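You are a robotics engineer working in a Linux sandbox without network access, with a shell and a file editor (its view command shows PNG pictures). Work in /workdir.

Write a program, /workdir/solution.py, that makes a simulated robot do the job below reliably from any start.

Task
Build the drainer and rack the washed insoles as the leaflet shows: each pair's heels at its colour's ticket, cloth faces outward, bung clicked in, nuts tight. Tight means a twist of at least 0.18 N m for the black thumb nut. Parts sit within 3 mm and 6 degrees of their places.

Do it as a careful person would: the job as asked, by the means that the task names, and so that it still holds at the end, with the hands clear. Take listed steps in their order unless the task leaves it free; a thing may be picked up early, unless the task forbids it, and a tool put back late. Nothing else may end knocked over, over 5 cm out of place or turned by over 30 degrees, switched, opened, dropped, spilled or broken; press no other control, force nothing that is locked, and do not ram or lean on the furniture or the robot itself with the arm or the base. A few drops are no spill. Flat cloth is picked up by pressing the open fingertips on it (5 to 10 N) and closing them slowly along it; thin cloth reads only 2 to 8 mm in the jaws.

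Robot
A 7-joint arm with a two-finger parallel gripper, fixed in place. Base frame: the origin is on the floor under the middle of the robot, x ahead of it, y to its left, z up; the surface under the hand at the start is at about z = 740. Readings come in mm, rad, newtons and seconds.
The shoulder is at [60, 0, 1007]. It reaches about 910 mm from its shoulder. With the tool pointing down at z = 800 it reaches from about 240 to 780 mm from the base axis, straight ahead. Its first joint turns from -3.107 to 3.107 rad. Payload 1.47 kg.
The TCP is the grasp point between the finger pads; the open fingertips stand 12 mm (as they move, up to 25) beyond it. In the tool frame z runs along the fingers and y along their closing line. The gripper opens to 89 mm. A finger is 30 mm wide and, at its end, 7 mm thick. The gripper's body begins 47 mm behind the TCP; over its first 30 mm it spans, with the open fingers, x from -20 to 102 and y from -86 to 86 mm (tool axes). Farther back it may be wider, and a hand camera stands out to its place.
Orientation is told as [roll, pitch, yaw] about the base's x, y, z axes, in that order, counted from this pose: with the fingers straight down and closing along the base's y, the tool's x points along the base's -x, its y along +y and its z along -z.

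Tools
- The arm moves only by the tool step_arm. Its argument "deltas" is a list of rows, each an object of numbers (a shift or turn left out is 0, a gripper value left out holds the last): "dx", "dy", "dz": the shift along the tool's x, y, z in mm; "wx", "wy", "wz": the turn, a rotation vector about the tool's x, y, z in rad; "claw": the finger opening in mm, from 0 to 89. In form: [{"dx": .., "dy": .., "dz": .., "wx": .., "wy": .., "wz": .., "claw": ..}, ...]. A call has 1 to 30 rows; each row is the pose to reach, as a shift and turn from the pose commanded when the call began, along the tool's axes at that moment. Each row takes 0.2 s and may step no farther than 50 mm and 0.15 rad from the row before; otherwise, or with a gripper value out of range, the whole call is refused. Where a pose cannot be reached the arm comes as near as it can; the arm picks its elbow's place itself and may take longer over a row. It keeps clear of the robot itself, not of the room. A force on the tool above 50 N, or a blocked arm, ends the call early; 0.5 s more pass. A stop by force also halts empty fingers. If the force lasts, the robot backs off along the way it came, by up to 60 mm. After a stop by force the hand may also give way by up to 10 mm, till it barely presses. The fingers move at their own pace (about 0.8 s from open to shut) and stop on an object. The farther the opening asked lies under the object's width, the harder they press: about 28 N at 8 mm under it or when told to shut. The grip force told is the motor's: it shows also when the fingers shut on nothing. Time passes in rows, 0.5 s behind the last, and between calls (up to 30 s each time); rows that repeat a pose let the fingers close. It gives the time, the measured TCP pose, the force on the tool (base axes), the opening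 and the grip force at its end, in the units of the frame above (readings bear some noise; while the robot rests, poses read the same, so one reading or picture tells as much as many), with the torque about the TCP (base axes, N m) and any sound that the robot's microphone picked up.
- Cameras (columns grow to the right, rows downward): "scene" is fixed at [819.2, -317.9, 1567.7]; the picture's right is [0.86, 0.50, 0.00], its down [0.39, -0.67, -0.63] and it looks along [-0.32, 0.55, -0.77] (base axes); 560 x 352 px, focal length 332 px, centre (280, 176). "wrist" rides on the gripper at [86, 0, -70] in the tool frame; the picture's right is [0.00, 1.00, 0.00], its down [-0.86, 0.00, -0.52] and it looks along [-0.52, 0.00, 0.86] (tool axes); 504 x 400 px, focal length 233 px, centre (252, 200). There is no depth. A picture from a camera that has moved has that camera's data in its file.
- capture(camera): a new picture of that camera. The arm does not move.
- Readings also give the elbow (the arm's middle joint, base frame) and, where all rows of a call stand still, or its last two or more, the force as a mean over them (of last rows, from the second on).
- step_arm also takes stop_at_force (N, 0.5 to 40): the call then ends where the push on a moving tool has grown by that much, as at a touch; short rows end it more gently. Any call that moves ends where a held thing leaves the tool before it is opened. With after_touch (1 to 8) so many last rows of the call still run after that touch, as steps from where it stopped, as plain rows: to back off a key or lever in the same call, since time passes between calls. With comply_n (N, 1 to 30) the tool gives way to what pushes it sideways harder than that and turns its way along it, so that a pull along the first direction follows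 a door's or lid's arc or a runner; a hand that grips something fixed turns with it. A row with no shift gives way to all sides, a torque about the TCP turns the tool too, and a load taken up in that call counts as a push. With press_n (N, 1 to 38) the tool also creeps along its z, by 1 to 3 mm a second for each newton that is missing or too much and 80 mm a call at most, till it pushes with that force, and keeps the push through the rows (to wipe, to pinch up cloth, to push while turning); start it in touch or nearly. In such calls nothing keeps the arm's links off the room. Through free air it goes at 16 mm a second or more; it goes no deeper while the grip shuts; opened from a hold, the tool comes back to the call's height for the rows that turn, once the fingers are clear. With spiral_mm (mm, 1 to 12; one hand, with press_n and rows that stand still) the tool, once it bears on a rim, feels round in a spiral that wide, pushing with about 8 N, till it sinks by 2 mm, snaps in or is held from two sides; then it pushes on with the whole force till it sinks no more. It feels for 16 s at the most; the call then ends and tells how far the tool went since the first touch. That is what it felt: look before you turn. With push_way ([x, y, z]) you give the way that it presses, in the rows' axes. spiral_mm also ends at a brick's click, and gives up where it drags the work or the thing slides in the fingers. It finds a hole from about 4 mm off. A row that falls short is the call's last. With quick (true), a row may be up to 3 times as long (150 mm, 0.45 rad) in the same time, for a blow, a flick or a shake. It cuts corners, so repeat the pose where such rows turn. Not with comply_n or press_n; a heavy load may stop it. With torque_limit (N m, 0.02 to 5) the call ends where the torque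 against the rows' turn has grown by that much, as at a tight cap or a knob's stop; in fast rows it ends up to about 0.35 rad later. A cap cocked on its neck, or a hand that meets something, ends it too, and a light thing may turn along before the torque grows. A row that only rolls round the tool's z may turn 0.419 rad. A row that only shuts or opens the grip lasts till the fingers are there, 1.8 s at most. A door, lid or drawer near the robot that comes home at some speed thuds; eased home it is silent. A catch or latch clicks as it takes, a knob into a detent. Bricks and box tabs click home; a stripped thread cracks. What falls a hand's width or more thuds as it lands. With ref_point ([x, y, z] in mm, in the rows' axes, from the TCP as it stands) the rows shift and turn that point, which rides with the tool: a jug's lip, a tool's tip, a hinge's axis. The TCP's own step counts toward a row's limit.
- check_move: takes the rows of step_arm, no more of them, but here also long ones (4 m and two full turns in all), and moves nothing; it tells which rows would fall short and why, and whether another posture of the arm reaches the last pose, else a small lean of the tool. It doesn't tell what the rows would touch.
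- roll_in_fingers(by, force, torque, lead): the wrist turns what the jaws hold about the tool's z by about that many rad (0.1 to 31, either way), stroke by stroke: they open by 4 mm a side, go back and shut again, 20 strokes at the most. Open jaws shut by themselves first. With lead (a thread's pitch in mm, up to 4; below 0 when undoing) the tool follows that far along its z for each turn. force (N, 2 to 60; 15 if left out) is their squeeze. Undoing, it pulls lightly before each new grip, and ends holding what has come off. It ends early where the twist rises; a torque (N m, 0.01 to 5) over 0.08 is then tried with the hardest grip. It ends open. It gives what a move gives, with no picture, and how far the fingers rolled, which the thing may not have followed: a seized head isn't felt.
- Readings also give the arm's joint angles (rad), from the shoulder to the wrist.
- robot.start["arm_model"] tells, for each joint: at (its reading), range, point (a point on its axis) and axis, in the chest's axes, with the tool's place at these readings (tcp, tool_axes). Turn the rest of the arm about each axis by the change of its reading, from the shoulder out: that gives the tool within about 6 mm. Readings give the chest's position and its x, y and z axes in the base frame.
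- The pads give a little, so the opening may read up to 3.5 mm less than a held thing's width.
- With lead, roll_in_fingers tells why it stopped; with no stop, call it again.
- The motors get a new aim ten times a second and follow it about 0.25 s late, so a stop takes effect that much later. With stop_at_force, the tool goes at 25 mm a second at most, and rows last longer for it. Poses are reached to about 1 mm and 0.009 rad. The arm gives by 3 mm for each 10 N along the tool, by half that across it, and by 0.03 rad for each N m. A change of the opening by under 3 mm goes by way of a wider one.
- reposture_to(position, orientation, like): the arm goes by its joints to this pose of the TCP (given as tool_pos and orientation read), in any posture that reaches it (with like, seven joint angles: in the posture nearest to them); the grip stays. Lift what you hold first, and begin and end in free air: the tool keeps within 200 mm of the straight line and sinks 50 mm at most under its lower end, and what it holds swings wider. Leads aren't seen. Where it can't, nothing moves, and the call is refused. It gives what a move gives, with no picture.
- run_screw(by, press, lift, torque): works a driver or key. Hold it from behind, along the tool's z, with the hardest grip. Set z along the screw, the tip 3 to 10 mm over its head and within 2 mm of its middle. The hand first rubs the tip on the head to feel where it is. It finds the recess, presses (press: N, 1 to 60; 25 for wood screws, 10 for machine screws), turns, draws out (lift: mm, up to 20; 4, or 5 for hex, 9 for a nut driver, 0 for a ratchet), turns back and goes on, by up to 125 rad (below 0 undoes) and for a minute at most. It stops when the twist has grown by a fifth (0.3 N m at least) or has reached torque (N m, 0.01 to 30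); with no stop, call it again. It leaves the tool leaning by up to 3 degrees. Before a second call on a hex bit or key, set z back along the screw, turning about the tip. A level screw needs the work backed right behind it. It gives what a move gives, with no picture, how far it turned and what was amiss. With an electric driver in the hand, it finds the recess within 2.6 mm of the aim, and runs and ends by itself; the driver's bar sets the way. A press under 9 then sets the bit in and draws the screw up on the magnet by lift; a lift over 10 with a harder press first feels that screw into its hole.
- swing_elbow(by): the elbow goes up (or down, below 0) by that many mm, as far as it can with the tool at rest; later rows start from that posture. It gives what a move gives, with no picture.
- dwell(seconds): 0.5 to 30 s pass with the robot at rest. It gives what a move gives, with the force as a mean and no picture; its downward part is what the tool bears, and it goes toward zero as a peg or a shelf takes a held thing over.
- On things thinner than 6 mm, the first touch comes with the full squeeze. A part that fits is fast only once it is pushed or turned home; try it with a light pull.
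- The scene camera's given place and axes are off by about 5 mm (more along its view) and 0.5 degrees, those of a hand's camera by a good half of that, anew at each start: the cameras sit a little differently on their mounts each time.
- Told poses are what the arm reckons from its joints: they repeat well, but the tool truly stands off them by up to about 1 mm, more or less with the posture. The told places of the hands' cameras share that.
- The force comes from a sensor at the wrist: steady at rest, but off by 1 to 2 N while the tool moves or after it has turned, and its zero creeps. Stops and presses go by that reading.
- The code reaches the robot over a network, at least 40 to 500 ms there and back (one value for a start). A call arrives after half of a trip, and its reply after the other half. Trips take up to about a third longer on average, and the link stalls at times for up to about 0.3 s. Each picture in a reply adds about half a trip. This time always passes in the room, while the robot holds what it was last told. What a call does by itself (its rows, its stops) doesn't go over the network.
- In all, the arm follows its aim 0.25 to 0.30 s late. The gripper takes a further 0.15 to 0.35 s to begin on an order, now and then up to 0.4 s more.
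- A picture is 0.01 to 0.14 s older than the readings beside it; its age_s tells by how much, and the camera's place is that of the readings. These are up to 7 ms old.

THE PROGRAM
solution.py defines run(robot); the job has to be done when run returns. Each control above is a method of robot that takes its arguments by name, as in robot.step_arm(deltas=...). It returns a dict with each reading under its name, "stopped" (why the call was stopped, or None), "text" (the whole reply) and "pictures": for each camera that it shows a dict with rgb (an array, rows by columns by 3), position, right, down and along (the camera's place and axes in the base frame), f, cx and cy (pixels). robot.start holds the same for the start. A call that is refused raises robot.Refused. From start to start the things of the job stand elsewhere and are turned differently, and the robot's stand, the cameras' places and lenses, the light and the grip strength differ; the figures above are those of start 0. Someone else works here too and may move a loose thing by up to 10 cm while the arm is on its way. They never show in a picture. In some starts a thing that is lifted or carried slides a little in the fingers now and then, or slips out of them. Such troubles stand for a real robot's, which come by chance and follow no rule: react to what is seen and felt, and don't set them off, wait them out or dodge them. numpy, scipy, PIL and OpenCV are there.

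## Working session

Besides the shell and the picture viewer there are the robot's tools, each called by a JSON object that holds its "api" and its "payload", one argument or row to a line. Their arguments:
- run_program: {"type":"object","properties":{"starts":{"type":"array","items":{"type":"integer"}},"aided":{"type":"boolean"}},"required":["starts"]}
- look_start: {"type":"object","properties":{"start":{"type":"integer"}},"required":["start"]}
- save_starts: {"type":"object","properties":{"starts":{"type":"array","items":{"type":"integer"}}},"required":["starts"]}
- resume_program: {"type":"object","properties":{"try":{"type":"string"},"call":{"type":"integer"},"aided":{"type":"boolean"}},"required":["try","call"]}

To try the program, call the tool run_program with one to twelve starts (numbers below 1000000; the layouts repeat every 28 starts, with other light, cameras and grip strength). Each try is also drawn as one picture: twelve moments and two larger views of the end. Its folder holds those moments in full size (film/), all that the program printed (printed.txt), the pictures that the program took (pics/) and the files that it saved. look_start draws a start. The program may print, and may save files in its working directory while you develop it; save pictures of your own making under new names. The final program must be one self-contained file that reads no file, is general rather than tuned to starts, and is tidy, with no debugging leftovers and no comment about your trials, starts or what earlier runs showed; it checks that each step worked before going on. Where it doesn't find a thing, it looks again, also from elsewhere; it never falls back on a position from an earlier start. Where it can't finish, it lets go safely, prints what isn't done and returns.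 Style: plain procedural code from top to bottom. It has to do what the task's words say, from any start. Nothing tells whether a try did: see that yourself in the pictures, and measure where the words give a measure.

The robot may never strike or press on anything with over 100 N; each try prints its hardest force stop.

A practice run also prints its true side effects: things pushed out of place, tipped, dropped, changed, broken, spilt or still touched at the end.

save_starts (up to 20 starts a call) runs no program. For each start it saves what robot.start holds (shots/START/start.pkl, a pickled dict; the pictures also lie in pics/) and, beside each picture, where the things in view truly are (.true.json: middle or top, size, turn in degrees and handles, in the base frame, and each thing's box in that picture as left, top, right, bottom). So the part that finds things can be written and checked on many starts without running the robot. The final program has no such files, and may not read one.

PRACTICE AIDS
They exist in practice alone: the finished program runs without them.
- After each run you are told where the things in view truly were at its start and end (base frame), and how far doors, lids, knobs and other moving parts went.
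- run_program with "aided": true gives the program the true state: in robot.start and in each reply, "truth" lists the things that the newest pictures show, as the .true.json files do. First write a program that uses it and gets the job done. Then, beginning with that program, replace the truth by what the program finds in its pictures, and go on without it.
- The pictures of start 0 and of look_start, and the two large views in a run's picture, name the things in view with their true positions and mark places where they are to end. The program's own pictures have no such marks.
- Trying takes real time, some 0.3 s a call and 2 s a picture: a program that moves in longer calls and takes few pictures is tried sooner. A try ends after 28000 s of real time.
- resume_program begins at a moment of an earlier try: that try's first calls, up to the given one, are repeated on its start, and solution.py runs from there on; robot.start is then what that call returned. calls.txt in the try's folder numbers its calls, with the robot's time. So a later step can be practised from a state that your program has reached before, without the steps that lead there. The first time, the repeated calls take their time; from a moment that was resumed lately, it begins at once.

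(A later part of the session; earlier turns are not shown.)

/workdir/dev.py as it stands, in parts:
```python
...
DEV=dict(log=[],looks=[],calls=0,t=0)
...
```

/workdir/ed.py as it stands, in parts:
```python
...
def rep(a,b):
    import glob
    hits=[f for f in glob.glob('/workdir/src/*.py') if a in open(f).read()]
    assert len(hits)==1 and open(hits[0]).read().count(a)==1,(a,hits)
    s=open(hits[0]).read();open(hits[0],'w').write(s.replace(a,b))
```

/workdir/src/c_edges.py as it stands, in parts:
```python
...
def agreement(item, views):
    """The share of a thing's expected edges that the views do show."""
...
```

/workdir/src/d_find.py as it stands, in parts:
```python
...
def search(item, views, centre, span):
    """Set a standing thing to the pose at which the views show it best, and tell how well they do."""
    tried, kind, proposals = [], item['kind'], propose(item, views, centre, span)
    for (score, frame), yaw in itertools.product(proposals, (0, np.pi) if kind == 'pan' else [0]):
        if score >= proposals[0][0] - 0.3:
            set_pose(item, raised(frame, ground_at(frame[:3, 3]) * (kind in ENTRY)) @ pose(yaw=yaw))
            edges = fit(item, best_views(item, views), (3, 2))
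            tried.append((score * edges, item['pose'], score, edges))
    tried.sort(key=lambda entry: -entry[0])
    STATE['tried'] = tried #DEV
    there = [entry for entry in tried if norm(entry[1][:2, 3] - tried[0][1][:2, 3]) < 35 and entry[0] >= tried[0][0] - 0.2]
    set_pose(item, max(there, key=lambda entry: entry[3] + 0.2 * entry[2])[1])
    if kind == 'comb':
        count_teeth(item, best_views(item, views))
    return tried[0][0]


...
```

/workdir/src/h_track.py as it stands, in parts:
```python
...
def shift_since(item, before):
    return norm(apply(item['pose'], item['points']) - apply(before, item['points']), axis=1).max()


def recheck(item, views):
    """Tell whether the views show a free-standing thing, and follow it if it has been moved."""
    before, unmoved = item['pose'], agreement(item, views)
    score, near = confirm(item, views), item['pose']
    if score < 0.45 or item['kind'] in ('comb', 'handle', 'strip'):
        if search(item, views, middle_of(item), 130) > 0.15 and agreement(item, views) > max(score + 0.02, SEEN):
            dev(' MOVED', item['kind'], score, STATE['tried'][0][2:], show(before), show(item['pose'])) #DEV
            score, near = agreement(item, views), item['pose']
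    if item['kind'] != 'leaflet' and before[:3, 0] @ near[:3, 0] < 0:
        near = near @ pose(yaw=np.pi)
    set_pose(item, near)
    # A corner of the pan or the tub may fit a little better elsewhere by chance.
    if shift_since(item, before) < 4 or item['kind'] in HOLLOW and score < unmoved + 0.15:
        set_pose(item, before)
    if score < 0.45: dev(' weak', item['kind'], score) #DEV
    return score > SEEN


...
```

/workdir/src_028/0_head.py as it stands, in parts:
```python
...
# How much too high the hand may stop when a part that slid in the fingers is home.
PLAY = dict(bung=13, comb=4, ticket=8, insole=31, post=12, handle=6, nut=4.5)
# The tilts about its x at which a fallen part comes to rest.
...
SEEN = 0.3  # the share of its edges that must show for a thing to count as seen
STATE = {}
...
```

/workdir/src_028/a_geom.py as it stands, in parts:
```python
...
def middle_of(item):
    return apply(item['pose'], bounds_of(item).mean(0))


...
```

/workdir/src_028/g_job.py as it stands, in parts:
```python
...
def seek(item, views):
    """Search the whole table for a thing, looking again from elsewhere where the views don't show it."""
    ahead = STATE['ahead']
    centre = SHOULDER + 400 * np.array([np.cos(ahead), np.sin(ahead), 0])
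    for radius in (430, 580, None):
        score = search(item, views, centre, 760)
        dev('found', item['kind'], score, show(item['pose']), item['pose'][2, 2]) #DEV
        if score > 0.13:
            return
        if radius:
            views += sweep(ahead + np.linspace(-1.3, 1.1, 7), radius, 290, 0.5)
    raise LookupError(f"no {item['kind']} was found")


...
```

```bash
cd /workdir && cat src/i_work.py
```

```text
# ---------------------------------------------------------------- taking and setting parts

def close_look(part, tool, opening):
    """A view of a part from above the pose at which the tool will grip it."""
    stands = [raised(tool, 60 if part['kind'] in HALF_SPAN else 25)]
    if part['kind'] in ('comb', 'handle'):
        # Its place along its length is sure only where both ends show.
        stands = [within_reach(raised(tool @ pose(ahead), up)) for up in (60, 110, 170) for ahead in (0, 25, 50)]
        ends = apply(part['pose'], feet_of(part) * 1.13 + (0, 0, part['points'][:, 2].max()))
        obstacles = obstacles_for(None)
        stands = [stand for stand in stands if visit_cost(stand, opening, obstacles, 0) < np.inf
                  and all(-0.82 < y / z < 0.68 for _, y, z in apply(inv(stand @ STATE['mount']), ends))] + stands[6:7]
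    return look_from(stands[0])


def reach_for(part, grip, opening):
    """Bring the open fingers round a part, after a last close look at it."""
    kind, before = part['kind'], part['pose']
    jaws = np.array([[(-15, -opening / 2 - 9, -30), (15, opening / 2 + 9, fingertip(opening))]])
    clear = next(back for back in itertools.count(10, 2)
                 if gaps(jaws, apply(inv(backed(before @ grip, back)) @ before, part['points']))[0] > 6)
    climb()
    set_claw(opening)
    if on_end(part) or kind == 'nut' and part['base']:
        travel(within_reach(backed(before @ grip, clear)))
    else:
        view = close_look(part, backed(before @ grip, clear), opening)
        score = confirm(part, [view], dict(insole=ACROSS_SLOT, handle=(30, 30, 1, 1e-5, 1e-5, 0.3)).get(kind))
        dev(' seen', score, (inv(before) @ part['pose'])[:3, 3]); dev_draw(view, [part]) #DEV
        if score < SEEN:
            part['base'] = None
            raise RuntimeError('it is not where it was')
        if kind == 'comb':
            count_teeth(part, [view])
        part['pose'] = raised(part['pose'], before[2, 3] - part['pose'][2, 3])
    tool = part['pose'] @ grip
    move(within_reach(backed(tool, clear)))
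    touched = feel(tool, 6)
    if norm((STATE['tool'] - tool)[:3, 3]) > (2.5 if touched else 5):
        part['misses'] += (tool,)
        raise RuntimeError('the fingers met something')
    settle(tool, [(0, 0, 15)], 0.6)


def take(part, plan, lift=None):
    """Pick a part up by the planned grip."""
    grip, width, insole = leaned(plan['grip'], plan['lean'], plan['width']), plan['width'], part['kind'] == 'insole'
    thinnest = width if insole else min(width, size_of(part).min())
    reach_for(part, grip, plan['opening'])
    set_claw(0)
    dev(' gripped', STATE['opening']) #DEV
    if not 0.7 * thinnest < STATE['opening'] < width + 2.5 + 20 * abs(plan['lean']):
        set_claw(plan['opening'])
        part['misses'] += (STATE['aim'],)
        raise RuntimeError('the fingers did not get hold of it')
    lag = inv(part['pose'] @ grip) @ STATE['tool']
    if part['base'] or not insole or 'home' not in part:
        part['home'] = part['pose'], part['base']
    part['base'] = None
    STATE.update(held=part, width=thinnest,
                 in_hand=inv(plan['grip'] @ twist(lag[:3, 3] * (1, 0, 1), turn_of(lag) * (0, 1, 0))))
    move(raised(STATE['aim'], lift or FREEING.get(part['kind'], 20)), 12)
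    if STATE['opening'] < 0.7 * width:
        raise RuntimeError('it has turned in the fingers')


def feet_of(part):
    return lattice((-1, 1), [0], [0]) * HALF_SPAN.get(part['kind'], 0)


def height_over(target):
    return (STATE['tool'] @ STATE['in_hand'])[2, 3] - target[2, 3]


def press(force, spiral):
    return follow([STATE['aim']] * 5, press_n=force, spiral_mm=spiral, push_way=(-STATE['aim'][2, :3]).tolist())


def release(part, frame, base):
    part.update(pose=frame, base=base)
    STATE['held'] = None
    set_claw(STATE['opening'] + 10)
    move(within_reach(backed(STATE['aim'], 36)), 13)


def touch_down(part, frame, base):
    tool = frame @ inv(STATE['in_hand'])
    if not feel(raised(tool, 8), 4):
        settle(raised(tool, 8), apply(STATE['in_hand'], feet_of(part)), 0.8)
        feel(raised(STATE['aim'], -22), 3)
    dev(' set down', height_over(frame)) #DEV
    release(part, frame, base)


def set_down(part, frame, base=None):
    travel(raised(frame @ inv(STATE['in_hand']), 60 if base else 25))
    touch_down(part, frame, base)


def put_aside():
    """Let go of what is held where it is safe: an insole where it came from, all else on the bare table."""
    part = STATE['held']
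    part['pose'], obstacles = STATE['tool'] @ STATE['in_hand'], obstacles_for(part)
    for spot in free_spots(part, present_rest(part)) if part['kind'] != 'insole' else []:
        if visit_cost(spot @ inv(STATE['in_hand']), STATE['opening'] + 10, obstacles, 25) < 2:
            set_down(part, spot)
            return
    set_down(part, *part['home'])


def pushes_of(part):
    """Ways to push a part to where it has more room or is nearer, best first: a frame with x against the push, and how far."""
    obstacles, points, centre, pushes = obstacles_for(part), apply(part['pose'], part['points']), middle_of(part), []
    tall = obstacles[obstacles[:, 2] > STATE['table'] + 120, :2]
    guide, count = (part, 4) if size_of(part).max() > 50 else (first_of('pan'), 12)
    for yaw in yaw_of(guide['pose']) + np.arange(count) * 2 * np.pi / count:
        frame = pose(*centre[:2], points[:, 2].min(), yaw)
        local, near = apply(inv(frame), points), apply(inv(frame), obstacles)
        low, high = local.min(0), local.max(0)
        ahead = near[(near[:, 0] < low[0] + 3) & (near[:, 1] > low[1] + 2) & (near[:, 1] < high[1] - 2), 0]
        waist = np.clip([[low, high]], -35, 35) + [[(0, 0, -9), (0, 0, 999)]]
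        for distance in np.arange(20, min(low[0] - ahead.max(initial=-999) - 8, 161), 10):
            goal = apply(frame, (-distance, 0, 0))
            if inland(goal) > min(inland(centre), 20):
                room = min(gaps(waist, near + (distance, 0, 0))[0], 25) + norm(tall - goal[:2], axis=1).min(initial=85) / 2
                pushes.append((room - max(norm((goal - SHOULDER)[:2]), 680) / 4 - distance / 20, frame, distance))
    return [push[1:] for push in sorted(pushes, key=lambda push: -push[0])]


def pushers_of(part, frame, obstacles, on_top):
    """Poses of the shut hand with its lowest corner behind a part or on its front end, the most upright first."""
    points, tools = apply(inv(frame) @ part['pose'], part['points']), []
    ways = lattice(np.linspace(-0.9, 0.9, 5), np.arange(8) * np.pi / 4, np.arange(-4, 7) * 0.15, np.arange(-2, 3) * 0.3)
    costs = norm(ways * (0.6, 0, 1, 1.5), axis=1) + abs(np.sin(2 * ways[:, 1])) / 3
    for along, heading, pitch, lean in ways[np.argsort(costs)]:
        front = points[np.argmax(points @ (-1, 2 * along, 9))] * (0.7, 0.7, 1)
        tool = tool_at(front if on_top else (0, along * points[:, 1].max(), 2), heading, pitch) @ twist(turn=(lean, 0, 0))
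        tool = tool @ pose(*np.sign(np.round(tool[2, :2], 2)) * (15, 9), -fingertip(4))
        while not on_top and gaps(hand_boxes(4), apply(inv(tool), points)).min() < 4:
            tool = pose(2) @ tool
        if crowding(frame @ tool, 4, obstacles) < np.inf and visit_cost(frame @ tool, 4, obstacles, 20) < np.inf:
            tools.append(frame @ tool)
            if len(tools) == 12:
                break
    return tools


def nudge(part):
    """Push a part that no grip can reach along the ground; a flat one may also be drawn along by its top."""
    obstacles, pushers, flat = obstacles_for(part), {}, np.ptp(apply(part['pose'], part['points'])[:, 2]) < 14
    obstacles = obstacles[norm(obstacles - middle_of(part), axis=1) < 400]
    for on_top, (frame, distance) in itertools.product((False, True)[:1 + flat], pushes_of(part)):
        key = on_top, yaw_of(frame)
        if key not in pushers:
            pushers[key] = pushers_of(part, frame, obstacles, on_top)
        for tool in pushers[key]:
            push = pose(*-(distance + 5) * frame[:3, 0])
            if all(visit_cost(step, 4, obstacles, 20) < np.inf for step in line(tool, push @ tool, 15)[::-1]):
                dev(' NUDGE', on_top, push[:2, 3], tool[:3, 2]) #DEV
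                climb()
                set_claw(4)
                travel(backed(tool, 20))
                touched = feel(raised(tool, -4 * on_top), 3)
                if touched and on_top:
                    follow(line(STATE['aim'], push @ STATE['aim'], 5)[:30], press_n=4, push_way=(-tool[2, :3]).tolist())
                else:
                    move(raised(STATE['aim'], 2 * touched))
                    feel(push @ STATE['aim'], 5)
                move(backed(STATE['aim'], 20))
                return
    raise LookupError(f"no way to grip the {part['colour']} {part['kind']} was found")


def slot_spots(insole, slope):
    """Poses for an insole with one end in a free slot of a comb and the other end raised by the slope."""
    pan, spots = first_of('pan'), []
    racked = [(inv(pan['pose']) @ item['pose'])[0, 3] for item in THINGS if item['kind'] == 'insole' and item['base'] is pan]
    for x, side, end in lattice(range(-98, 99, 28), (1, -1), (1, -1)):
        if all(abs(x - other) > 14 for other in racked) and (slope or side == -1 == end):
            spots.append(pan['pose'] @ pose(x, 60 * side, FLOOR + 14 + 7 * slope, side * end * np.pi / 2)
                         @ twist(turn=(0, end * slope, 0)) @ pose(7 * side - 65 if end > 0 else 76))
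    return spots


def resting_places(part):
    """Lists of poses at which a part may be set down on the way to its seat, the most upright first."""
    rests = rests_of(part)
    if part['kind'] == 'insole':
        flat = twist((0, 0, 3), (np.pi / 2 * np.sign(part['pose'][2, 1]), 0, 0)) @ pose(z=-40)
        return [slot_spots(part, slope) for slope in (0, 0.6, 0.8)] + [free_spots(part, flat)]
    if part['kind'] == 'comb':
        # A comb on its side is stood on end, where its faces can be gripped.
        rests[1:1] = [twist((0, 0, 119), (0, np.pi / 2, 0)) @ pose(0, 0, -24, flip) for flip in (0, np.pi)]
    if part['kind'] == 'handle':
        # A handle on its edge is tilted till it will fall flat.
        rests[1:] = [twist((0, 0, 13 * np.sin(1)), (1, 0, 0))]
    return [free_spots(part, rest) for rest in rests]


def shift(part, grips, spots, leans=(0,), dearest=np.inf):
    """Move a part by one of the grips to one of the spots where it has not been yet; tell whether there was a way."""
    spots = [spot for spot in spots
             if all(norm((spot - old)[2, :3]) > 0.3 or norm((spot - old)[:2, 3]) > 50 for old in part['fetched_from'])]
    plan = choose_grip(part, grips, spots, 25, leans, dearest)
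    if plan:
        dev(' FETCH', show(plan['target']), plan['target'][2, 2], (plan['target'] @ plan['grip'])[:3, 2]) #DEV
        take(part, plan)
        set_down(part, plan['target'])
    return bool(plan)


def fetch(part):
    """Bring a part that no grip can take straight to its seat to a better place; tell whether there was a way."""
    if part['kind'] in ROUND and part['pose'][2, 2] < -0.99:
        # Upside down, it may be tipped to any side; another is tried each time.
        place = part['pose'][:3, 3]
        part['pose'] = pose(*place, bearing_of(place) + 0.8 * len(part['fetched_from'])) @ DOWN
    part['fetched_from'] += (part['pose'],)
    leans = sorted(0.07 * np.arange(-5, 6), key=abs)[:11 if part['kind'] == 'comb' else 7]
    grips = grips_of(part) + (fallen_grips(part) if part['pose'][2, 2] < 0.98 else [])
    return any(shift(part, grips, spots, leans, dearest)
               for dearest, spots in itertools.product((5, np.inf), resting_places(part)))


def pluck(part):
    """Lift a small part out of a tight place anyhow and leave it on the bare table; tell whether there was a way."""
    return size_of(part).max() < 50 and shift(part, rough_grips(part), free_spots(part, present_rest(part)))


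def ease_on(target):
    """Lower the handle over the rods one end first, a millimetre at a time, shifting the end that meets its rod."""
    misses, height, unloaded = [0, 0], ENTRY['handle'] + 9, None
    while height > ENTRY['handle'] - 14:
        if max(misses) >= 20:
            return
        x, y = np.add(SHIFTS[misses[0]], (0.4 * np.sin(misses[1]), 0))
        swing = (0, 0.9, -0.9, 0.4, -0.4, 1.8, -1.8, 2.7, -2.7)[misses[1] % 9] / (2 * ROD_X)
        tool = target @ pose(x - ROD_X, y, height, swing) @ twist(turn=(0, -0.035, 0)) @ pose(ROD_X) @ inv(STATE['in_hand'])
        if unloaded is None:
            move(tool)
            note(STATE['robot'].dwell(seconds=1))
            unloaded = STATE['force'], STATE['torque']
        follow([tool])
        force, torque = STATE['force'] - unloaded[0], STATE['torque'] - unloaded[1]
        moment = (torque + np.cross(STATE['tool'][:3, 3] - apply(target, (0, 0, 26)), force) / 1000) @ target[:3, 1]
        end = int(moment < 0)
        load = 0.4 * force[2] + 0.6 * abs(moment) / (ROD_X / 1000)
        dev('  settle ease', height, force[2], moment, load) #DEV
        if load > 0.8 and height + 10 * end > ENTRY['handle'] - 4.5:
            dev(' miss', end, height, load) #DEV
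            misses[end], height = misses[end] + 1, height + 2.5
            follow([raised(tool, 2.5)])
        else:
            height -= 1
    feel(target @ pose(x - ROD_X, y, 11, swing) @ pose(ROD_X) @ inv(STATE['in_hand']), 5)
    feel(raised(STATE['aim'], -15), 5)
    dev(' eased', height_over(target), STATE['force'] - unloaded[0], STATE['torque'] - unloaded[1]) #DEV
    if height_over(target) > 3:
        # It may rest on the step below the rods' threads.
        press(10, 1.5)


def peck(part, target):
    """Lower the held part into its seat; where it meets the rim, lift it and try again a little to the side."""
    kind, heading = part['kind'], pose(yaw=yaw_of(STATE['aim']))
    entry, over = ENTRY[kind], ENTRY[kind] + 9
    for x, y in SHIFTS[:1 if kind == 'insole' else 24]:
        above = pose(*apply(heading, (x, y, over))) @ target @ inv(STATE['in_hand'])
        if not feel(above, 4):
            settle(above, apply(STATE['in_hand'], feet_of(part)), 0.7 if kind in HALF_SPAN else 0.5)
            if not feel(raised(STATE['aim'], entry - 6 - over), 2.5, 1.0):
                feel(raised(STATE['aim'], -entry), 4)
        if PLAY[kind] < height_over(target) < entry - 4 and kind != 'post':
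            feel(raised(STATE['aim'], -height_over(target) - 6), 9)
        dev(' felt', height_over(target), x, y) #DEV
        if height_over(target) < max(PLAY[kind], entry - 25):
            return
        over = max(height_over(target), entry) + 4
        move(raised(STATE['aim'], over - height_over(target)), 8)


def put(part, seat):
    """Feel the held part into its seat in the pan and let it go there."""
    pan, kind, entry = first_of('pan'), part['kind'], ENTRY[part['kind']]
    before, above = pan['pose'], raised(seat @ inv(STATE['in_hand']), entry + 30)
    view = look_from(before @ above)
    score = confirm(pan, [view])
    dev(' pan', score, show(pan['pose'])); dev_draw(view, [part, pan]) #DEV
    if score < SEEN:
        locate(pan)
        if shift_since(pan, before) > 15:
            raise RuntimeError('the pan is not where it was')
        confirm(pan, [look_from(pan['pose'] @ above)])
    target, play = pan['pose'] @ seat, PLAY[kind]
    move(raised(target @ inv(STATE['in_hand']), entry + 14))
    if kind == 'handle':
        ease_on(target)
    else:
        peck(part, target)
    dev(' home', height_over(target)) #DEV
    if height_over(target) > play or kind == 'bung' and 'snap' not in press(30, 4)['text']:
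        move(raised(STATE['tool'], entry + 12 - min(height_over(target), entry)), 8)
        raise RuntimeError('it did not go home')
    release(part, target, pan)


def is_seated(part, seat):
    """Look whether a part sits in its place; one that may have an end up is looked at from both sides."""
    pan, kind = first_of('pan'), part['kind']
    slack = dict(insole=IN_SLOT, comb=UNROLLED).get(kind)
    views = [overview(middle_of(part) + side * part['pose'][:3, 1]) for side in ((-130, 130) if slack else [0])]
    confirm(pan, views)
    for _ in range(2):
        score = confirm(part, views, slack)
    offset = inv(pan['pose'] @ seat) @ part['pose']
    dev(' placed', score, offset[:3, 3], apply(offset, feet_of(part))[:, 2]); dev_draw(views[-1], [part, pan]) #DEV
    if score < SEEN:
        part['base'] = None
        return False
    allowed = dict(insole=(1.7, 3), post=(5, 5), handle=(8, 5)).get(kind, 3)
    if np.any(abs(offset[:2, 3]) > allowed) or apply(offset, feet_of(part))[:, 2].max() > 7:
        return False
    part['pose'] = part['pose'] if kind == 'insole' else pan['pose'] @ seat
    return True


def stroke_of(nut):
    """The least pitched grip on a nut that can swing well round its rod, and how far it swings to each side."""
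    obstacles, best = obstacles_for(nut), (None, 0.0)
    down = raised(nut['pose'], min(nut['turned'] / (2 * np.pi) - THREAD, 0))
    for pitch in np.arange(7) * 0.14:
        grip, swing = grip_at(0, 2.5, 0, pitch, 7, 27), 0.0
        while swing < 1.3 and all(visit_cost(down @ pose(yaw=side * (swing + 0.2)) @ grip, 37, obstacles, 25) < np.inf
                                  for side in (-1, 1)):
            swing += 0.1
        best = max(best, (grip, swing), key=lambda entry: entry[1])
        if swing > 0.85:
            break
    if best[1] < 0.3:
        raise RuntimeError('the hand cannot turn round the rod')
    return best


def tighten(nut):
    """Run a nut down its rod stroke by stroke, then turn it in small steps till the wrist feels it tight."""
    nut['pose'] = pose(*nut['pose'][:3, 3], bearing_of(nut['pose'][:3, 3]))
    grip, swing = stroke_of(nut)
    dev(' stroke', np.arcsin(grip[2, 0]), swing) #DEV
    reach_for(nut, grip, 37)
    trim, snug, peak = pose(*(STATE['aim'] - nut['pose'] @ grip)[:3, 3]), False, 0.0
    top, last = raised(nut['pose'], min(nut['turned'] / (2 * np.pi), THREAD)), nut['turned'] + 2 * np.pi * (THREAD + 3)
    while peak < TIGHT:
        angles = np.linspace(swing, -swing, int(2 * swing / (0.04 if snug else 0.14)) + 2)
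        drops = np.minimum((nut['turned'] + swing - angles) / (2 * np.pi), THREAD)
        path = [trim @ raised(top, -drop) @ pose(yaw=angle) @ grip for angle, drop in zip(angles, drops)]
        move_round(path[0], nut['pose'][:3, 3])
        unloaded = twist_about(nut)
        set_claw(0)
        if abs(STATE['opening'] - 27) > 3:
            set_claw(37)
            nut['base'] = nut['base'] if nut['turned'] else None
            raise RuntimeError('the fingers did not get hold of it')
        if snug:
            twists = [] #DEV
            for frame in path[1:]:
                follow([frame])
                peak = max(peak, twist_about(nut) - unloaded)
                twists.append(twist_about(nut) - unloaded) #DEV
                if peak > TIGHT + 0.07:
                    break
            dev(' twists', nut['turned'], np.array(twists)) #DEV
            snug = peak > 0.1
        else:
            snug = bool(follow(path[1:], torque_limit=0.12)['stopped'])
            dev('  settle stroke', nut['turned'], snug, STATE['force'], twist_about(nut) - unloaded) #DEV
        nut['turned'] += abs(turn_of(STATE['tool'] @ inv(path[0]))[2])
        nut['pose'] = raised(top, -min(nut['turned'] / (2 * np.pi), THREAD))
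        set_claw(37)
        if nut['turned'] > last:
            nut.update(pose=rolled(nut, nut['pose'], np.pi), turned=0.0)
            raise RuntimeError('it turns without getting tight, so it will be tried the other way up')
    move(within_reach(raised(STATE['aim'], 30)), 13)
    if nut['turned'] < 2 * np.pi * (THREAD - 3):
        raise RuntimeError('it jams before it is down')


def twist_about(nut):
    lever = (STATE['tool'][:3, 3] - nut['pose'][:3, 3]) / 1000
    return (STATE['torque'] + np.cross(lever, STATE['force']))[2]


def move_round(goal, centre):
    """Go to the goal on an arc round the upright through the centre."""
    turn = turn_of(STATE['aim'] @ inv(goal))[2]
    angles = np.linspace(turn, 0, int(abs(turn) / 0.14) + 2)[1:]
    if follow([pose(*centre, angle) @ pose(*-centre) @ goal for angle in angles])['stopped']:
        raise RuntimeError('the turn back was stopped')


def install(part, seat):
    """Bring a part to its seat, trying again after whatever goes wrong; tell whether it is there."""
    pan, kind, disturbed = first_of('pan'), part['kind'], False
    for _ in range(ATTEMPTS):
        try:
            if STATE['held'] is not None:
                put_aside()
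            if part['base'] is not pan:
                locate(part, disturbed)
            elif kind == 'nut' and part['pose'][2, 2] > 0:
                tighten(part)
                return True
            targets = [pan['pose'] @ seat @ turn for turn in turns_of(part)]
            plan = choose_grip(part, grips_of(part), targets, ENTRY[kind] + 14)
            if plan is None:
                disturbed = kind == 'insole'  # it sinks into the slots as it is let go
                if not fetch(part):
                    disturbed = True
                    if not pluck(part):
                        nudge(part)
                continue
            place, disturbed = inv(pan['pose']) @ plan['target'], True
            if kind == 'insole' and part['base'] is pan:
                take(part, plan, 8)  # it need only slide along its slots
                touch_down(part, plan['target'], pan)
            else:
                take(part, plan)
                put(part, place)
            # The bung was heard to click in; a nut is judged as it is tightened.
            if kind == 'bung' or kind != 'nut' and is_seated(part, place):
                return True
        except (RuntimeError, STATE['robot'].Refused) as trouble:
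            print(f"Trouble with the {part['colour']} {kind}: {trouble}.")
            dev(' TROUBLE', trouble) #DEV
            disturbed = True
    return False


def steps():
    """The parts with their seats in the pan's frame, in the leaflet's order."""
    def parts(kind, colour=None):
        found = [item for item in THINGS if item['kind'] == kind and colour in (None, item['colour'])]
        return sorted(found, key=lambda item: -item.get('cloth', 0))

    order = [(first_of('bung'), pose(z=9))]
    order += zip(parts('comb'), (pose(0, 60, FLOOR), pose(0, -60, FLOOR)))
    order += [(parts('ticket', colour)[0], pose(x, SLOT_Y, FLOOR + 2)) for colour, x in zip(PAIRS, SLOTS)]
    for colour, x in zip(PAIRS, SLOTS):
        order += zip(parts('insole', colour), [pose(x + side, 15.7, FLOOR + 14, np.pi / 2) for side in (-14, 14)])
    order += zip(parts('post'), (pose(-ROD_X, 0, FLOOR), pose(ROD_X, 0, FLOOR)))
    order += [(first_of('handle'), pose(z=FLOOR + 135))]
    order += zip(parts('nut'), [pose(x, 0, FLOOR + 147 + THREAD) for x in (-ROD_X, ROD_X)])
    return order


def clear_hand():
    """Set down what is still held, open the fingers a little and raise the hand."""
    try:
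        if STATE['held'] is not None:
            put_aside()
        set_claw(STATE['opening'] + 8)
        follow(way_up(STATE['aim'], 130))
    except (RuntimeError, STATE['robot'].Refused) as trouble:
        print(f'The hand could not get clear: {trouble}.')


def run(robot):
    THINGS.clear()
    STATE.update(robot=robot, arm=robot.start['arm_model'], table=740.0, gain=np.ones(3), held=None, fell=False)
    note(robot.start)
    picture, camera = robot.start['pictures']['wrist'], np.eye(4)
    camera[:3] = np.c_[picture['right'], picture['down'], picture['along'], picture['position']]
    STATE.update(aim=STATE['tool'], mount=inv(STATE['tool']) @ twist(camera[:3, 3], turn_of(camera)))
    left = ['the whole job']
    try:
        survey()
        order = steps()
        left = [f"{part['colour']} {part['kind']}" for part, _ in order]
        for part, seat in order:
            dev('STEP', part['colour'], part['kind'], show(part['pose'])) #DEV
            if not install(part, seat):
                break
            left.pop(0)
        # What fell on the rack may have pushed an insole along its slots.
        for part, seat in order if STATE['fell'] and not left else []:
            dev('STEP again', part['kind']) #DEV
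            if part['kind'] == 'insole' and not is_seated(part, seat) and not (part['base'] and install(part, seat)):
                left.append(f"{part['colour']} insole")
    except (LookupError, RuntimeError, robot.Refused) as trouble:
        print(f'Stopped: {trouble}.')
        dev(' STOPPED', trouble) #DEV
    clear_hand()
    print(f"Not done: {', '.join(left)}." if left else 'The drainer is built and the insoles are racked.')
```

```bash
cd /workdir && cat src/e_arm.py && cat ed.py && cat t51.py
```

```text
# ---------------------------------------------------------------- moving the arm

def bearing_of(point):
    return np.arctan2(point[1] - SHOULDER[1], point[0] - SHOULDER[0])


def tool_at(point, heading, pitch=0.0):
    """The tool at a point, its camera toward the heading and its fingers pitched that way."""
    return pose(*point, heading) @ DOWN @ twist(turn=(0, pitch, 0))


def posture(tool):
    """For a tool pose with the elbow up: the joint angles, the arm's stretch and points along its outer links."""
    axis = tool[:3, 2]
    flange = tool[:3, 3] - 246.8 * axis - SHOULDER
    forearm = unit(flange)
    for _ in range(8):
        link = unit(forearm - axis * (forearm @ axis))
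        wrist = flange - 76 * link
        swing = np.arctan2(wrist[1], wrist[0])
        bend = np.arccos(np.clip((wrist @ wrist - 297.7 ** 2 - 351.2 ** 2) / (2 * 297.7 * 351.2), -1, 1))
        upper = np.arctan2(norm(wrist[:2]), wrist[2]) - np.arctan2(351.2 * np.sin(bend), 297.7 + 351.2 * np.cos(bend))
        outward, up = np.array([np.cos(swing), np.sin(swing), 0]), np.array([0, 0, 1.0])
        forearm = np.sin(upper + bend + 0.2225) * outward + np.cos(upper + bend + 0.2225) * up
    across, hinge = np.cross(up, outward), np.cross(link, axis)
    joints = [swing, upper - 0.1773, 0, bend + 0.3998, np.arctan2(np.cross(across, hinge) @ forearm, across @ hinge),
              np.arccos(np.clip(forearm @ axis, -1, 1)), np.arctan2(-hinge @ tool[:3, 0], link @ tool[:3, 0])]
    elbow = 297.7 * (np.sin(upper) * outward + np.cos(upper) * up)
    links = np.vstack([np.linspace(flange + 70 * axis, flange, 3), np.linspace(wrist, elbow, 7)]) + SHOULDER
    return np.array(joints), norm(wrist), links


def strain(tool):
    """How awkward a tool pose is for the arm; infinite where it is out of reach."""
    joints, stretch, links = posture(tool)
    folded = norm((links[3] - SHOULDER)[:2]) < 95 or abs(joints[0] - bearing_of(tool[:3, 3])) > 1
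    wrung = abs(joints[4]) > 2.5 or not 0.2 + 0.2 * abs(joints[4]) < joints[5] < 2.9 or abs(joints[6]) > 2.95
    if not 140 < stretch < 641 or wrung or folded:
        return np.inf
    return (max(stretch - 620, 0) / 25) ** 2 + 0.02 * abs(joints[6]) + 0.1 * abs(joints[4]) + max(tool[2, 2] + 0.5, 0)


def within_reach(tool):
    """The pose drawn toward the shoulder's axis as far as the arm's length asks."""
    inward = pose(*(-4 * unit((tool[:3, 3] - SHOULDER)[:2])))
    for _ in range(100):
        if posture(tool)[1] < 641:
            break
        tool = inward @ tool
    return tool


def note(reply):
    tool = twist(reply['tool_pos'], Rotation.from_euler('xyz', reply['orientation']).as_rotvec())
    STATE.update(tool=tool @ pose(yaw=np.pi) @ DOWN, opening=reply['gripper_width'], force=np.array(reply['ft_force']),
                 torque=np.array(reply['wrist_torque']), joints=np.array(reply['joint angles']))
    dev_note(reply) #DEV
    return reply


def line(start, goal, pace):
    """Poses in even steps of at most pace (mm) from the start to the goal."""
    whole = inv(start) @ goal
    count = int(max(norm(whole[:3, 3]) / pace, norm(turn_of(whole)) / 0.14)) + 1
    return [start @ twist(whole[:3, 3] * part, turn_of(whole) * part) for part in np.arange(1, count + 1) / count]


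def follow(path, claw=None, **options):
    """Run the tool through the poses and keep track of the pose commanded."""
    for first in range(0, len(path), 30):
        poses = path[first:first + 30]
        steps = [inv(STATE['aim']) @ frame for frame in poses]
        rows = [dict(zip(('dx', 'dy', 'dz', 'wx', 'wy', 'wz'), map(float, (*step[:3, 3], *turn_of(step)))),
                     **({} if claw is None else dict(claw=float(claw)))) for step in steps]
        reply = note(STATE['robot'].step_arm(deltas=rows, **options))
        STATE['aim'] = poses[-1].copy()
        lag = inv(STATE['aim']) @ STATE['tool']
        if reply['stopped'] or 'press_n' in options or norm(lag[:3, 3]) > 15:
            axis = STATE['tool'][:3, 2]
            STATE['aim'] = (STATE['tool'] if norm(turn_of(lag)) > 0.03 else STATE['aim']).copy()
            STATE['aim'][:3, 3] = STATE['tool'][:3, 3] - 0.15 * (STATE['force'] + axis * (STATE['force'] @ axis))
            break
    check_grip()
    return reply


def check_grip():
    held = STATE['held']
    if held is not None and STATE['opening'] < 0.6 * STATE['width']:
        held['pose'] = STATE['tool'] @ STATE['in_hand']
        STATE.update(held=None, fell=True)
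        raise RuntimeError('it slipped out of the fingers')


def move(goal, pace=45.0):
    """Move in a straight line through free air."""
    for _ in range(2):
        if follow(line(STATE['aim'], goal, pace))['stopped']:
            raise RuntimeError('a move was stopped')
        if norm(STATE['tool'][:3, 3] - goal[:3, 3]) < 3.5:
            return
        STATE['aim'] = STATE['tool']
    raise RuntimeError('a move fell short')


def feel(goal, force, pace=4.0):
    """Move toward the goal till the push grows by the force; tell whether it did."""
    return bool(follow(line(STATE['aim'], goal, pace), stop_at_force=force)['stopped'])


def settle(goal, points, tolerance=0.5):
    """Trim the pose till the given points (tool frame) stand over their goals."""
    for _ in range(4):
        error = apply(goal, points) - apply(STATE['tool'], points)
        dev('  settle', error.ravel()) #DEV
        if norm(error[:, :2], axis=1).max() < tolerance and abs(error[:, 2]).max() < 1:
            break
        lag = inv(STATE['tool']) @ goal
        follow([STATE['aim'] @ twist(np.clip(0.8 * lag[:3, 3], -4, 4), np.clip(0.8 * turn_of(lag), -0.05, 0.05))])


def set_claw(opening):
    follow([STATE['aim']], claw=np.clip(opening, 0, 89))


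def tool_of(joints):
    """The tool's pose at the given joint angles."""
    arm, frame = STATE['arm'], pose(z=SHOULDER[2])
    for angle, at, point, axis in zip(joints, arm['at'], np.array(arm['point']), np.array(arm['axis'])):
        frame = frame @ twist(point, unit(axis) * (angle - at)) @ pose(*-point)
    return frame @ twist(arm['tcp'], turn_of(np.array(arm['tool_axes']).T))


def clearance(tool, obstacles):
    """How near the hand, the forearm and what is held come to the obstacles and the table."""
    held, links = STATE['held'], posture(tool)[2]
    high = obstacles[obstacles[:, 2] > links[:, 2].min() - 80]
    room = [gaps(hand_boxes(STATE['opening']), apply(inv(tool), obstacles)).min(),
            lowest_of(tool, STATE['opening']).min() - STATE['table'],
            norm(links[:, None] - high, axis=2).min(initial=999) - 45]
    if held is not None:
        frame = tool @ STATE['in_hand']
        room += [gaps(bounds_of(held)[None], apply(inv(frame), obstacles))[0],
                 apply(frame, held['points'])[:, 2].min() - STATE['table'] - 15]
    return min(room)


def swing_to(goal, splits=3):
    """Go by the joints, with the elbow up; a swing that is refused or would pass near something goes in two."""
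    robot, joints, obstacles = STATE['robot'], posture(goal)[0], obstacles_for(STATE['held'])
    between = [tool_of(angles) for angles in np.linspace(STATE['joints'], joints, 17)]
    room = [clearance(frame, obstacles) for frame in between]
    if not splits or min(room) > min(28, room[0] - 5, room[-1] - 5):
        angles = Rotation.from_matrix((goal @ DOWN @ pose(yaw=np.pi))[:3, :3]).as_euler('xyz')
        try:
            reply = note(robot.reposture_to(position=goal[:3, 3].tolist(), orientation=angles.tolist(),
                                            like=joints.tolist()))
            STATE['aim'] = STATE['tool'] if reply['stopped'] else goal
            check_grip()
            if reply['stopped']:
                raise RuntimeError(f"a swing was stopped ({reply['stopped']})")
            return
        except robot.Refused:
            dev('  refused', splits, STATE['joints'], joints) #DEV
            if not splits:
                move(goal)
                return
    dev('  split', min(room)) #DEV
    level = (between[0][2, 3] + between[-1][2, 3]) / 2
    swing_to(within_reach(raised(between[8], max(level - between[8][2, 3], 0) + 12 * splits)), splits - 1)
    swing_to(goal, splits - 1)


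def way_up(tool, hang):
    """Poses from the tool's up to where something that hangs so far below it clears the rods and a comb on end."""
    tops = [STATE['table'] + ROD_TOP] + [item['pose'][2, 3] + 120 for item in others_than(STATE['held']) if on_end(item)]
    rise = max(max(tops) + 40 + hang - tool[2, 3], 0)
    return [within_reach(raised(tool, height)) for height in np.linspace(0, rise, int(np.ceil(rise / 36)) + 1)]


def hang_of(tool):
    """How far the hand and what it holds reach below the TCP."""
    lowest = lowest_of(tool, 20).min() - 5
    if STATE['held'] is not None:
        lowest = min(lowest, apply(tool @ STATE['in_hand'], STATE['held']['points'])[:, 2].min())
    return tool[2, 3] - lowest


def climb():
    path = way_up(STATE['aim'], hang_of(STATE['aim']))[1:]
    if path and follow(path)['stopped']:
        raise RuntimeError('the way up was stopped')


def lowest_clear(tool, obstacles):
    """The least height at which the loaded tool has room there."""
    height = STATE['table'] + hang_of(tool) + 320
    for step in (160, 80, 40, 20, 10, 5):
        if clearance(within_reach(raised(tool, height - step - tool[2, 3])), obstacles) > 24:
            height -= step
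    return height


def inland(points):
    """How far points lie within the part of the table that the things were found on."""
    corners = STATE['spread'][:, 0]
    inward = unit(np.roll(corners, -1, 0) - corners) @ [[0, 1], [-1, 0]]
    return (points[..., :2] @ inward.T - np.sum(corners * inward, 1)).min(-1)


def carry(goal):
    """Bring the held part to the goal, round what is tall and low over the rest; tell whether it got there."""
    start, joints, obstacles, routes = STATE['aim'], posture(goal)[0], obstacles_for(STATE['held']), []
    count = int(max(norm((goal - start)[:2, 3]) / 25, abs(joints - STATE['joints']).max() / 0.12)) + 2
    arc = [start] + [tool_of(angles) for angles in np.linspace(STATE['joints'], joints, count)[1:-1]] + [goal]
    for bulge in (0, 60, -60, 120, -120)[:1 + 2 * (count // 7)]:
        way = [pose(*out * unit((frame[:3, 3] - SHOULDER)[:2])) @ frame
               for frame, out in zip(arc, bulge * np.sin(np.linspace(0, np.pi, count)))]
        if not bulge or all(inland(frame[:3, 3]) > 40 and strain(frame) < 1 for frame in way[2:-2]):
            heights = maximum_filter1d([lowest_clear(frame, obstacles) for frame in way], 3)
            heights = np.minimum(np.maximum.accumulate(heights), np.maximum.accumulate(heights[::-1])[::-1])
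            routes.append((heights.mean() + abs(bulge) / 10,
                           [within_reach(raised(frame, z - frame[2, 3])) for frame, z in zip(way, heights)]))
    way = [start] + min(routes, key=lambda route: route[0])[1] + [goal]
    path = [frame for here, there in zip(way, way[1:]) for frame in line(here, there, 32)]
    dev('  carry', len(path), np.int32([r[0] - STATE['table'] for r in routes]), np.int32([f[2, 3] - STATE['table'] for f in way])[::3]); path = dev_carry(path) #DEV
    if follow(path)['stopped']:
        raise RuntimeError('the way was stopped')
    dev('  settle carried', STATE['joints'] - joints) #DEV
    return norm((STATE['tool'] - goal)[:3, 3]) < 4 and abs(STATE['joints'] - joints).max() < 0.8


def travel(goal):
    """Go to the goal; the empty hand goes up, over everything and down."""
    if STATE['held'] is not None and carry(goal):
        return
    climb()
    path = way_up(goal, hang_of(goal))[::-1]
    swing_to(path[0])
    if path[1:] and follow(path[1:])['stopped']:
        raise RuntimeError('the way down was stopped')


def look():
    note(STATE['robot'].dwell(seconds=0.5))
    check_grip()
    picture = STATE['robot'].capture(camera='wrist')['pictures']['wrist']
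    if STATE['held'] is not None:
        STATE['held']['pose'] = STATE['tool'] @ STATE['in_hand']
    dev_look() #DEV
    return view_of(picture, STATE['tool'], STATE['opening'])


def look_from(tool):
    travel(within_reach(tool))
    return look()


import re
def sub(f,a,b,n=1):
    f='/workdir/'+f;s=open(f).read(); assert s.count(a)>=1,(f,a); open(f,'w').write(s.replace(a,b) if n==0 else s.replace(a,b,n))
def subdef(name,new):
    import glob
    for f in glob.glob('/workdir/src/*.py'):
        s=open(f).read(); m=re.search(r'^def '+name+r'\(.*?(?=^def |^# ---|\Z)',s,re.S|re.M)
        if m: open(f,'w').write(s[:m.start()]+(new.strip('\n')+'\n\n\n' if new else '')+s[m.end():]);return
    assert 0,name
def rep(a,b):
    import glob
    hits=[f for f in glob.glob('/workdir/src/*.py') if a in open(f).read()]
    assert len(hits)==1 and open(hits[0]).read().count(a)==1,(a,hits)
    s=open(hits[0]).read();open(hits[0],'w').write(s.replace(a,b))
exec(open('h.py').read());a=sys.argv[1:];sys.argv=sys.argv[:1];exec(open('t36.py').read().replace("a=sys.argv[1:];",""))
from scipy.spatial import cKDTree
ks=eval(a[0]);where=a[1];rng=np.random.default_rng(int(a[2]));N=int(a[3])
runs=[os.path.basename(r) for r in sorted(glob.glob('runs/028_*')) if '26' not in r]
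for it in range(N):
    run=rng.choice(runs);k=rng.choice(ks)
    st=[l.split() for l in open(f'runs/{run}/log.txt') if ' STEP' in l]
    state(run,int(st[k][1])+1);part,seat=steps()[k];pan=first_of('pan');src=middle_of(part);dst=(pan['pose']@seat)[:3,3]
    tree=cKDTree(obstacles_for(part));part['base']=None
    while True:
        if where=='pan': c=apply(pan['pose'],(rng.uniform(-148,148),rng.uniform(-118,140),0))
        elif where=='rod': c=apply(pan['pose'],(rng.uniform(80,148)*rng.choice((-1,1)),rng.uniform(-45,45),0))
        else: c=src+(dst-src)*rng.uniform(0,1)+rng.normal(0,50,3)
        rests=rests_of(part);rest=rests[rng.integers(part['kind']!='nut' and part['kind']!='handle',len(rests))]
        if part['kind']=='nut' and rng.random()<.7: rest=rests[0]
        if (where!='table')!=bool(ground_at(c)) or inland(c)<-10: continue
        part['pose']=pose(*c[:2],STATE['table']+ground_at(c),rng.uniform(0,6.28))@rest
        P=apply(part['pose'],part['points'])
        dirs=np.tile([0,0,-1.],(1,1))
        if tree.query(P)[0].min()>3 and all(cast(others_than(part),p+(0,0,300),dirs)[0][0]>299.5 for p in P[::max(len(P)//25,1)]): break
    loc=apply(inv(pan['pose']),middle_of(part))
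    print(it,run[9:],k,part['kind'],np.int32(loc[:2]),'%.0f'%np.degrees(np.arccos(min(part['pose'][2,2],1))),go(part,seat),flush=True)
    if len(a)>4 and it==int(a[4]): print('\n'.join(l[14:] for l in DEV['log']));pickle.dump((run,k,part['pose']),open('v/case.pkl','wb'));break
    DEV['log'].clear()
```

```bash
cd /workdir && cp -r src src_030 && cat > e.py <<'EOF'
from ed import *
rep("""    tried.sort(key=lambda entry: -entry[0])
    STATE['tried'] = tried #DEV
    there = [entry for entry in tried if norm(entry[1][:2, 3] - tried[0][1][:2, 3]) < 35""",
"""    tried.sort(key=lambda entry: -entry[0] * abs(entry[2]))
    STATE['tried'] = tried #DEV
    there = [entry for entry in tried if norm(entry[1][:2, 3] - tried[0][1][:2, 3]) < 35""")
rep("""    for radius in (430, 580, None):
        score = search(item, views, centre, 760)""","""    for enough, radius in ((0.13, 430), (0.11, 580), (0.09, None)):
        score = search(item, views, centre, 760)""")
rep("        if score > 0.13:\n","        if score > enough:\n")
rep("""        if search(item, views, middle_of(item), 130) > 0.15 and agreement(item, views) > max(score + 0.02, SEEN):""",
"""        margin = 0.15 if score >= 0.45 and shift_since(item, before) < 3 else 0.02
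        if search(item, views, middle_of(item), 130) > 0.15 and agreement(item, views) > max(score + margin, SEEN):""")
rep("PLAY = dict(bung=13, comb=4,","PLAY = dict(bung=13, comb=12,")
EOF
python e.py; cat src/a_geom.py | sed -n 60,138p; cat src/b_models.py
```

```text
        for part in (np.arange(count) + 0.5) / max(count, 1):
            rows.append([(*corner, low + part * (high - low)), (0, 0, 1), normals[i - 1], normals[i]])
    order = [0, 1, 2] if axis == 2 else [0, 2, 1]
    bounds = np.array([(*outline.min(0), low), (*outline.max(0), high)])
    return dict(outline=outline, sides=sides, order=order, bounds=bounds, edges=np.array(rows)[:, :, order],
                normals=np.vstack([normals, (0, 0, -1), (0, 0, 1)])[:, order],
                colours=np.array([COLOURS[colour]] * len(sides) + [COLOURS[caps or colour]] * 2, float),
                shades=np.array([0.35] * len(sides) + [0.55 if caps else 0.35] * 2))


def bored(radius, bore, low, high, colour):
    return [prism(circle(radius), low, high, colour), prism(circle(bore), high, high + 0.05, 'hole')]


def thing(kind, solids, frame, **more):
    edges = np.vstack([solid['edges'] for solid in solids])
    return dict(kind=kind, solids=solids, pose=frame, edges=edges, points=edges[:, 0], **more)


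def bounds_of(item):
    return np.array([item['points'].min(0), item['points'].max(0)])


def size_of(item):
    return np.ptp(item['points'], axis=0)


def middle_of(item):
    return apply(item['pose'], bounds_of(item).mean(0))


def on_end(item):
    return item['kind'] == 'comb' and abs(item['pose'][2, 0]) > 0.9


def others_than(item):
    return [other for other in THINGS if item is None or other['solids'] is not item['solids']]


def set_pose(item, frame):
    """Give a thing a new pose; what stands on it goes along."""
    for other in THINGS:
        if other['base'] is item:
            set_pose(other, frame @ inv(item['pose']) @ other['pose'])
    item['pose'] = frame


def cast(things, eye, rays):
    """For each ray the distance to the nearest surface, its shaded colour and the index of its thing."""
    depth = np.where(rays[:, 2] < -1e-3, (STATE['table'] - eye[2]) / np.minimum(rays[:, 2], -1e-3), 1e5) + 1.0
    colour = np.tile(np.array(COLOURS['table'], float), (len(rays), 1))
    owner = np.full(len(rays), -1)
    for index, item in enumerate(things):
        start, ways = apply(inv(item['pose']), eye), rays @ item['pose'][:3, :3] + 1e-9
        for solid in item['solids']:
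            origin, way = start[solid['order']], ways[:, solid['order']]
            first, second = (solid['bounds'][0] - origin) / way, (solid['bounds'][1] - origin) / way
            enter, leave = np.minimum(first, second), np.maximum(first, second)
            near = np.flatnonzero(np.maximum(enter.max(1), 0) < np.minimum(leave.min(1), depth))
            if not len(near):
                continue
            way, enter, leave = way[near], enter[near, 2:], leave[near, 2:]
            offset, sides = solid['outline'] - origin[:2], solid['sides']
            cross = way[:, :1] * sides[:, 1] - way[:, 1:2] * sides[:, 0] + 1e-15
            reach = (offset[:, 0] * sides[:, 1] - offset[:, 1] * sides[:, 0]) / cross
            part = (offset[:, 0] * way[:, 1:2] - offset[:, 1] * way[:, :1]) / cross
            crossed = (part >= 0) & (part < 1) & (reach > enter)
            hits = np.where(crossed & (reach < leave) & (reach > 0), reach, np.inf)
            on_cap = (crossed.sum(1) % 2 == 1) & (enter[:, 0] > 0)
            face = np.where(on_cap, len(sides) + (way[:, 2] < 0), hits.argmin(1))
            reach = np.where(on_cap, enter[:, 0], hits.min(1))
            closer = reach < depth[near]
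            near, face = near[closer], face[closer]
            upward = np.clip(solid['normals'][face] @ item['pose'][2, :3], 0, 1)
            depth[near], owner[near] = reach[closer], index
            colour[near] = solid['colours'][face] * (1 - solid['shades'][face] * (1 - upward))[:, None]
    return depth, colour, owner


# ---------------------------------------------------------------- the things of the job

def pan_solids():
    rim = [(152, -119), (152, 144.6), (-152, 144.6), (-152, -119), (-149.5, -119), (-149.5, 142.2), (149.5, 142.2),
           (149.5, -119)]
    bracket = [(110.2, -11.6), (123.7, -11.6), (123.7, 11.6), (110.2, 11.6), (110.2, 7.9), (120, 7.9), (120, -7.9),
               (110.2, -7.9)]
    solids = [prism(rectangle(-151, 151, -142, 143), 0, FLOOR, 'steel'), prism(rim, 0, 18.2, 'steel'),
              prism(rectangle(-151.6, 151.6, -142.6, -119), 0, RAIL, 'steel'), *bored(13, 6.4, FLOOR, 15, 'steel')]
    solids += [prism(rectangle(x - 12.4, x + 12.4, SLOT_Y - 3.3, SLOT_Y + 3.3), RAIL, RAIL + 0.05, 'slot')
               for x in SLOTS]
    for side in (-1, 1):
        solids += [prism(circle(3.9, side * ROD_X), FLOOR, 149, 'steel'),
                   prism(circle(3.5, side * ROD_X), 149, ROD_TOP, 'steel')]
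        solids += [prism([(side * x, y + row) for x, y in bracket], FLOOR, 28.8, 'black') for row in (-60, 60)]
    return solids


def comb_solids():
    outline = [(119, 48), (119, 0), (-119, 0), (-119, 48)]
    for x in np.arange(-98, 99, 28):
        outline += [(x - 8, 48), (x - 4, 42), (x - 4, 14), (x + 4, 14), (x + 4, 42), (x + 8, 48)]
    return [prism(outline, -7, 7, 'white', axis=1)]


def tub_solids():
    corner = circle(17, 126, 107, 12)[:4]
    rim = np.vstack([corner, corner[::-1] * (-1, 1), -corner, corner[::-1] * (1, -1), corner[:1]])
    return [prism(np.vstack([rim, rim[::-1] * 0.97]), 0, 40, 'green'), prism(rim[:-1] * 0.97, 0, 8, 'green')]


def model(kind, colour=None):
    """A thing of the given kind, with its origin in the middle of its underside."""
    stands = dict(strip=(88, 16, 13.5), stand=(53.5, 22, 10), block=(21, 21, 13))
    colour = colour or dict(pan='steel', comb='white', tub='green', bung='red', nut='black', post='black',
                            handle='teal', leaflet='white').get(kind, 'wood')
    if kind in stands:
        x, y, z = stands[kind]
        solids = [prism(rectangle(-x, x, -y, y), 0, z, colour)]
    elif kind == 'bung':
        solids = [prism(circle(radius), low, high, colour) for radius, low, high in ((6, 0, 6), (11, 6, 9), (7.5, 9, 20))]
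    elif kind == 'nut':
        solids = bored(13.5, 4, 0, 12.7, colour)
    elif kind == 'post':
        solids = bored(9, 4.4, 0, 135, colour)
    elif kind == 'handle':
        solids = [prism(rectangle(-152, 152, -13, 13), 0, 12, colour)]
        solids += [prism(circle(4.4, x), 12, 12.05, 'hole') for x in (-ROD_X, ROD_X)]
    elif kind == 'ticket':
        solids = [prism(rectangle(-12, 12, -3, 3), 0, 40, colour)]
    elif kind == 'insole':
        solids = [prism(np.array(SOLE) * PAIRS[colour] / 258, -3, 3, colour, axis=1, caps='sole')]
    elif kind == 'leaflet':
        solids = [prism([(0, 0), (156, 271), (159, 269), (4, 0)], -218, 218, colour, axis=1)]
    else:
        solids = dict(pan=pan_solids, comb=comb_solids, tub=tub_solids)[kind]()
    item = thing(kind, solids, np.eye(4), colour=colour, base=None, turned=0.0, misses=(), fetched_from=())
    if kind == 'leaflet':
        item['points'] = lattice(range(0, 157, 6), range(-216, 217, 12), [0]) @ [[1, 0, 1.73], [0, 1, 0], [0, 0, 0]]
    return item


def lattice(*ranges):
    return np.array(list(itertools.product(*ranges)), float)


def marks_of(item):
    """Groups of points of a standing thing where a colour should (weight above 0) or should not show."""
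    kind, teeth = item['kind'], np.arange(-112, 113, 28)
    if kind == 'pan':
        return [('speck', 1.0, lattice((-120, 120), (-69, -60, -51, 51, 60, 69), [20])),
                ('speck', -1.5, lattice((-120, -90, -45, 45, 90, 120), (-90, -30, 30, 90), [20])),
                ('steel', 0.5, lattice((-135, -45, 45, 135), (-100, -30, 30, 100), [20]))]
    if kind == 'comb':
        return [('bright', 1.0, lattice(teeth, (-2, 2), [47])), ('bright', -0.6, lattice(teeth[1:] - 14, (-2, 2), [47])),
                ('bright', -0.2, lattice(teeth, (-13, 13), [47])), ('pale', 0.4, lattice(teeth[1:] - 14, [0], [47]))]
    if kind == 'tub':
        rows = np.arange(-98, 99, 28)
        return [('green', 1.0, lattice((-141, 141), rows, [38])), ('green', -0.5, lattice((-153, 153), rows, [38])),
                ('green', 0.5, lattice(rows, (-122, 122), [38])), ('green', -0.5, lattice(rows, (-140, 140), [38])),
                ('edge', 1.0, lattice(range(-90, 0, 20), rows, [65])),
                ('edge', -1.0, lattice(range(-90, 0, 20), rows[1:] - 14, [65]))]
    if kind == 'leaflet':
        ink = [(50, y) for y in (20, 41, 62, -105, -126, -147)] + [(132, y) for y in range(-168, 169, 84)]
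        paper = [(50, y) for y in (115, -30, -70, -180, -200)] + [(132, y) for y in range(-210, 211, 84)]
        return [('bright', weight, np.array([(up / 2, y, up * 0.866) for up, y in places]))
                for weight, places in ((-0.7, ink), (1.0, paper))]
    height = size_of(item)[2] * (0.7 if kind == 'bung' else 1.0)
    hull = cv2.approxPolyDP(cv2.convexHull(np.float32(item['points'][:, :2])), 1.0, True)[:, 0]
    corners = np.c_[hull, np.full(len(hull), height)]
    sides = np.roll(corners, -1, 0) - corners
    rim = np.vstack([corners + part * sides for part in (0.2, 0.5, 0.8)])
    outward = np.tile(unit(np.cross(sides, (0, 0, 1))), (3, 1))
    marks = [(item['colour'], 1.0, rim - 3.5 * outward), (item['colour'], -1.0, rim + 6 * outward)]
    if kind == 'stand':
        marks.append(('black', 0.5, lattice((-30, 30), [0], (70, 135))))
    return marks
```

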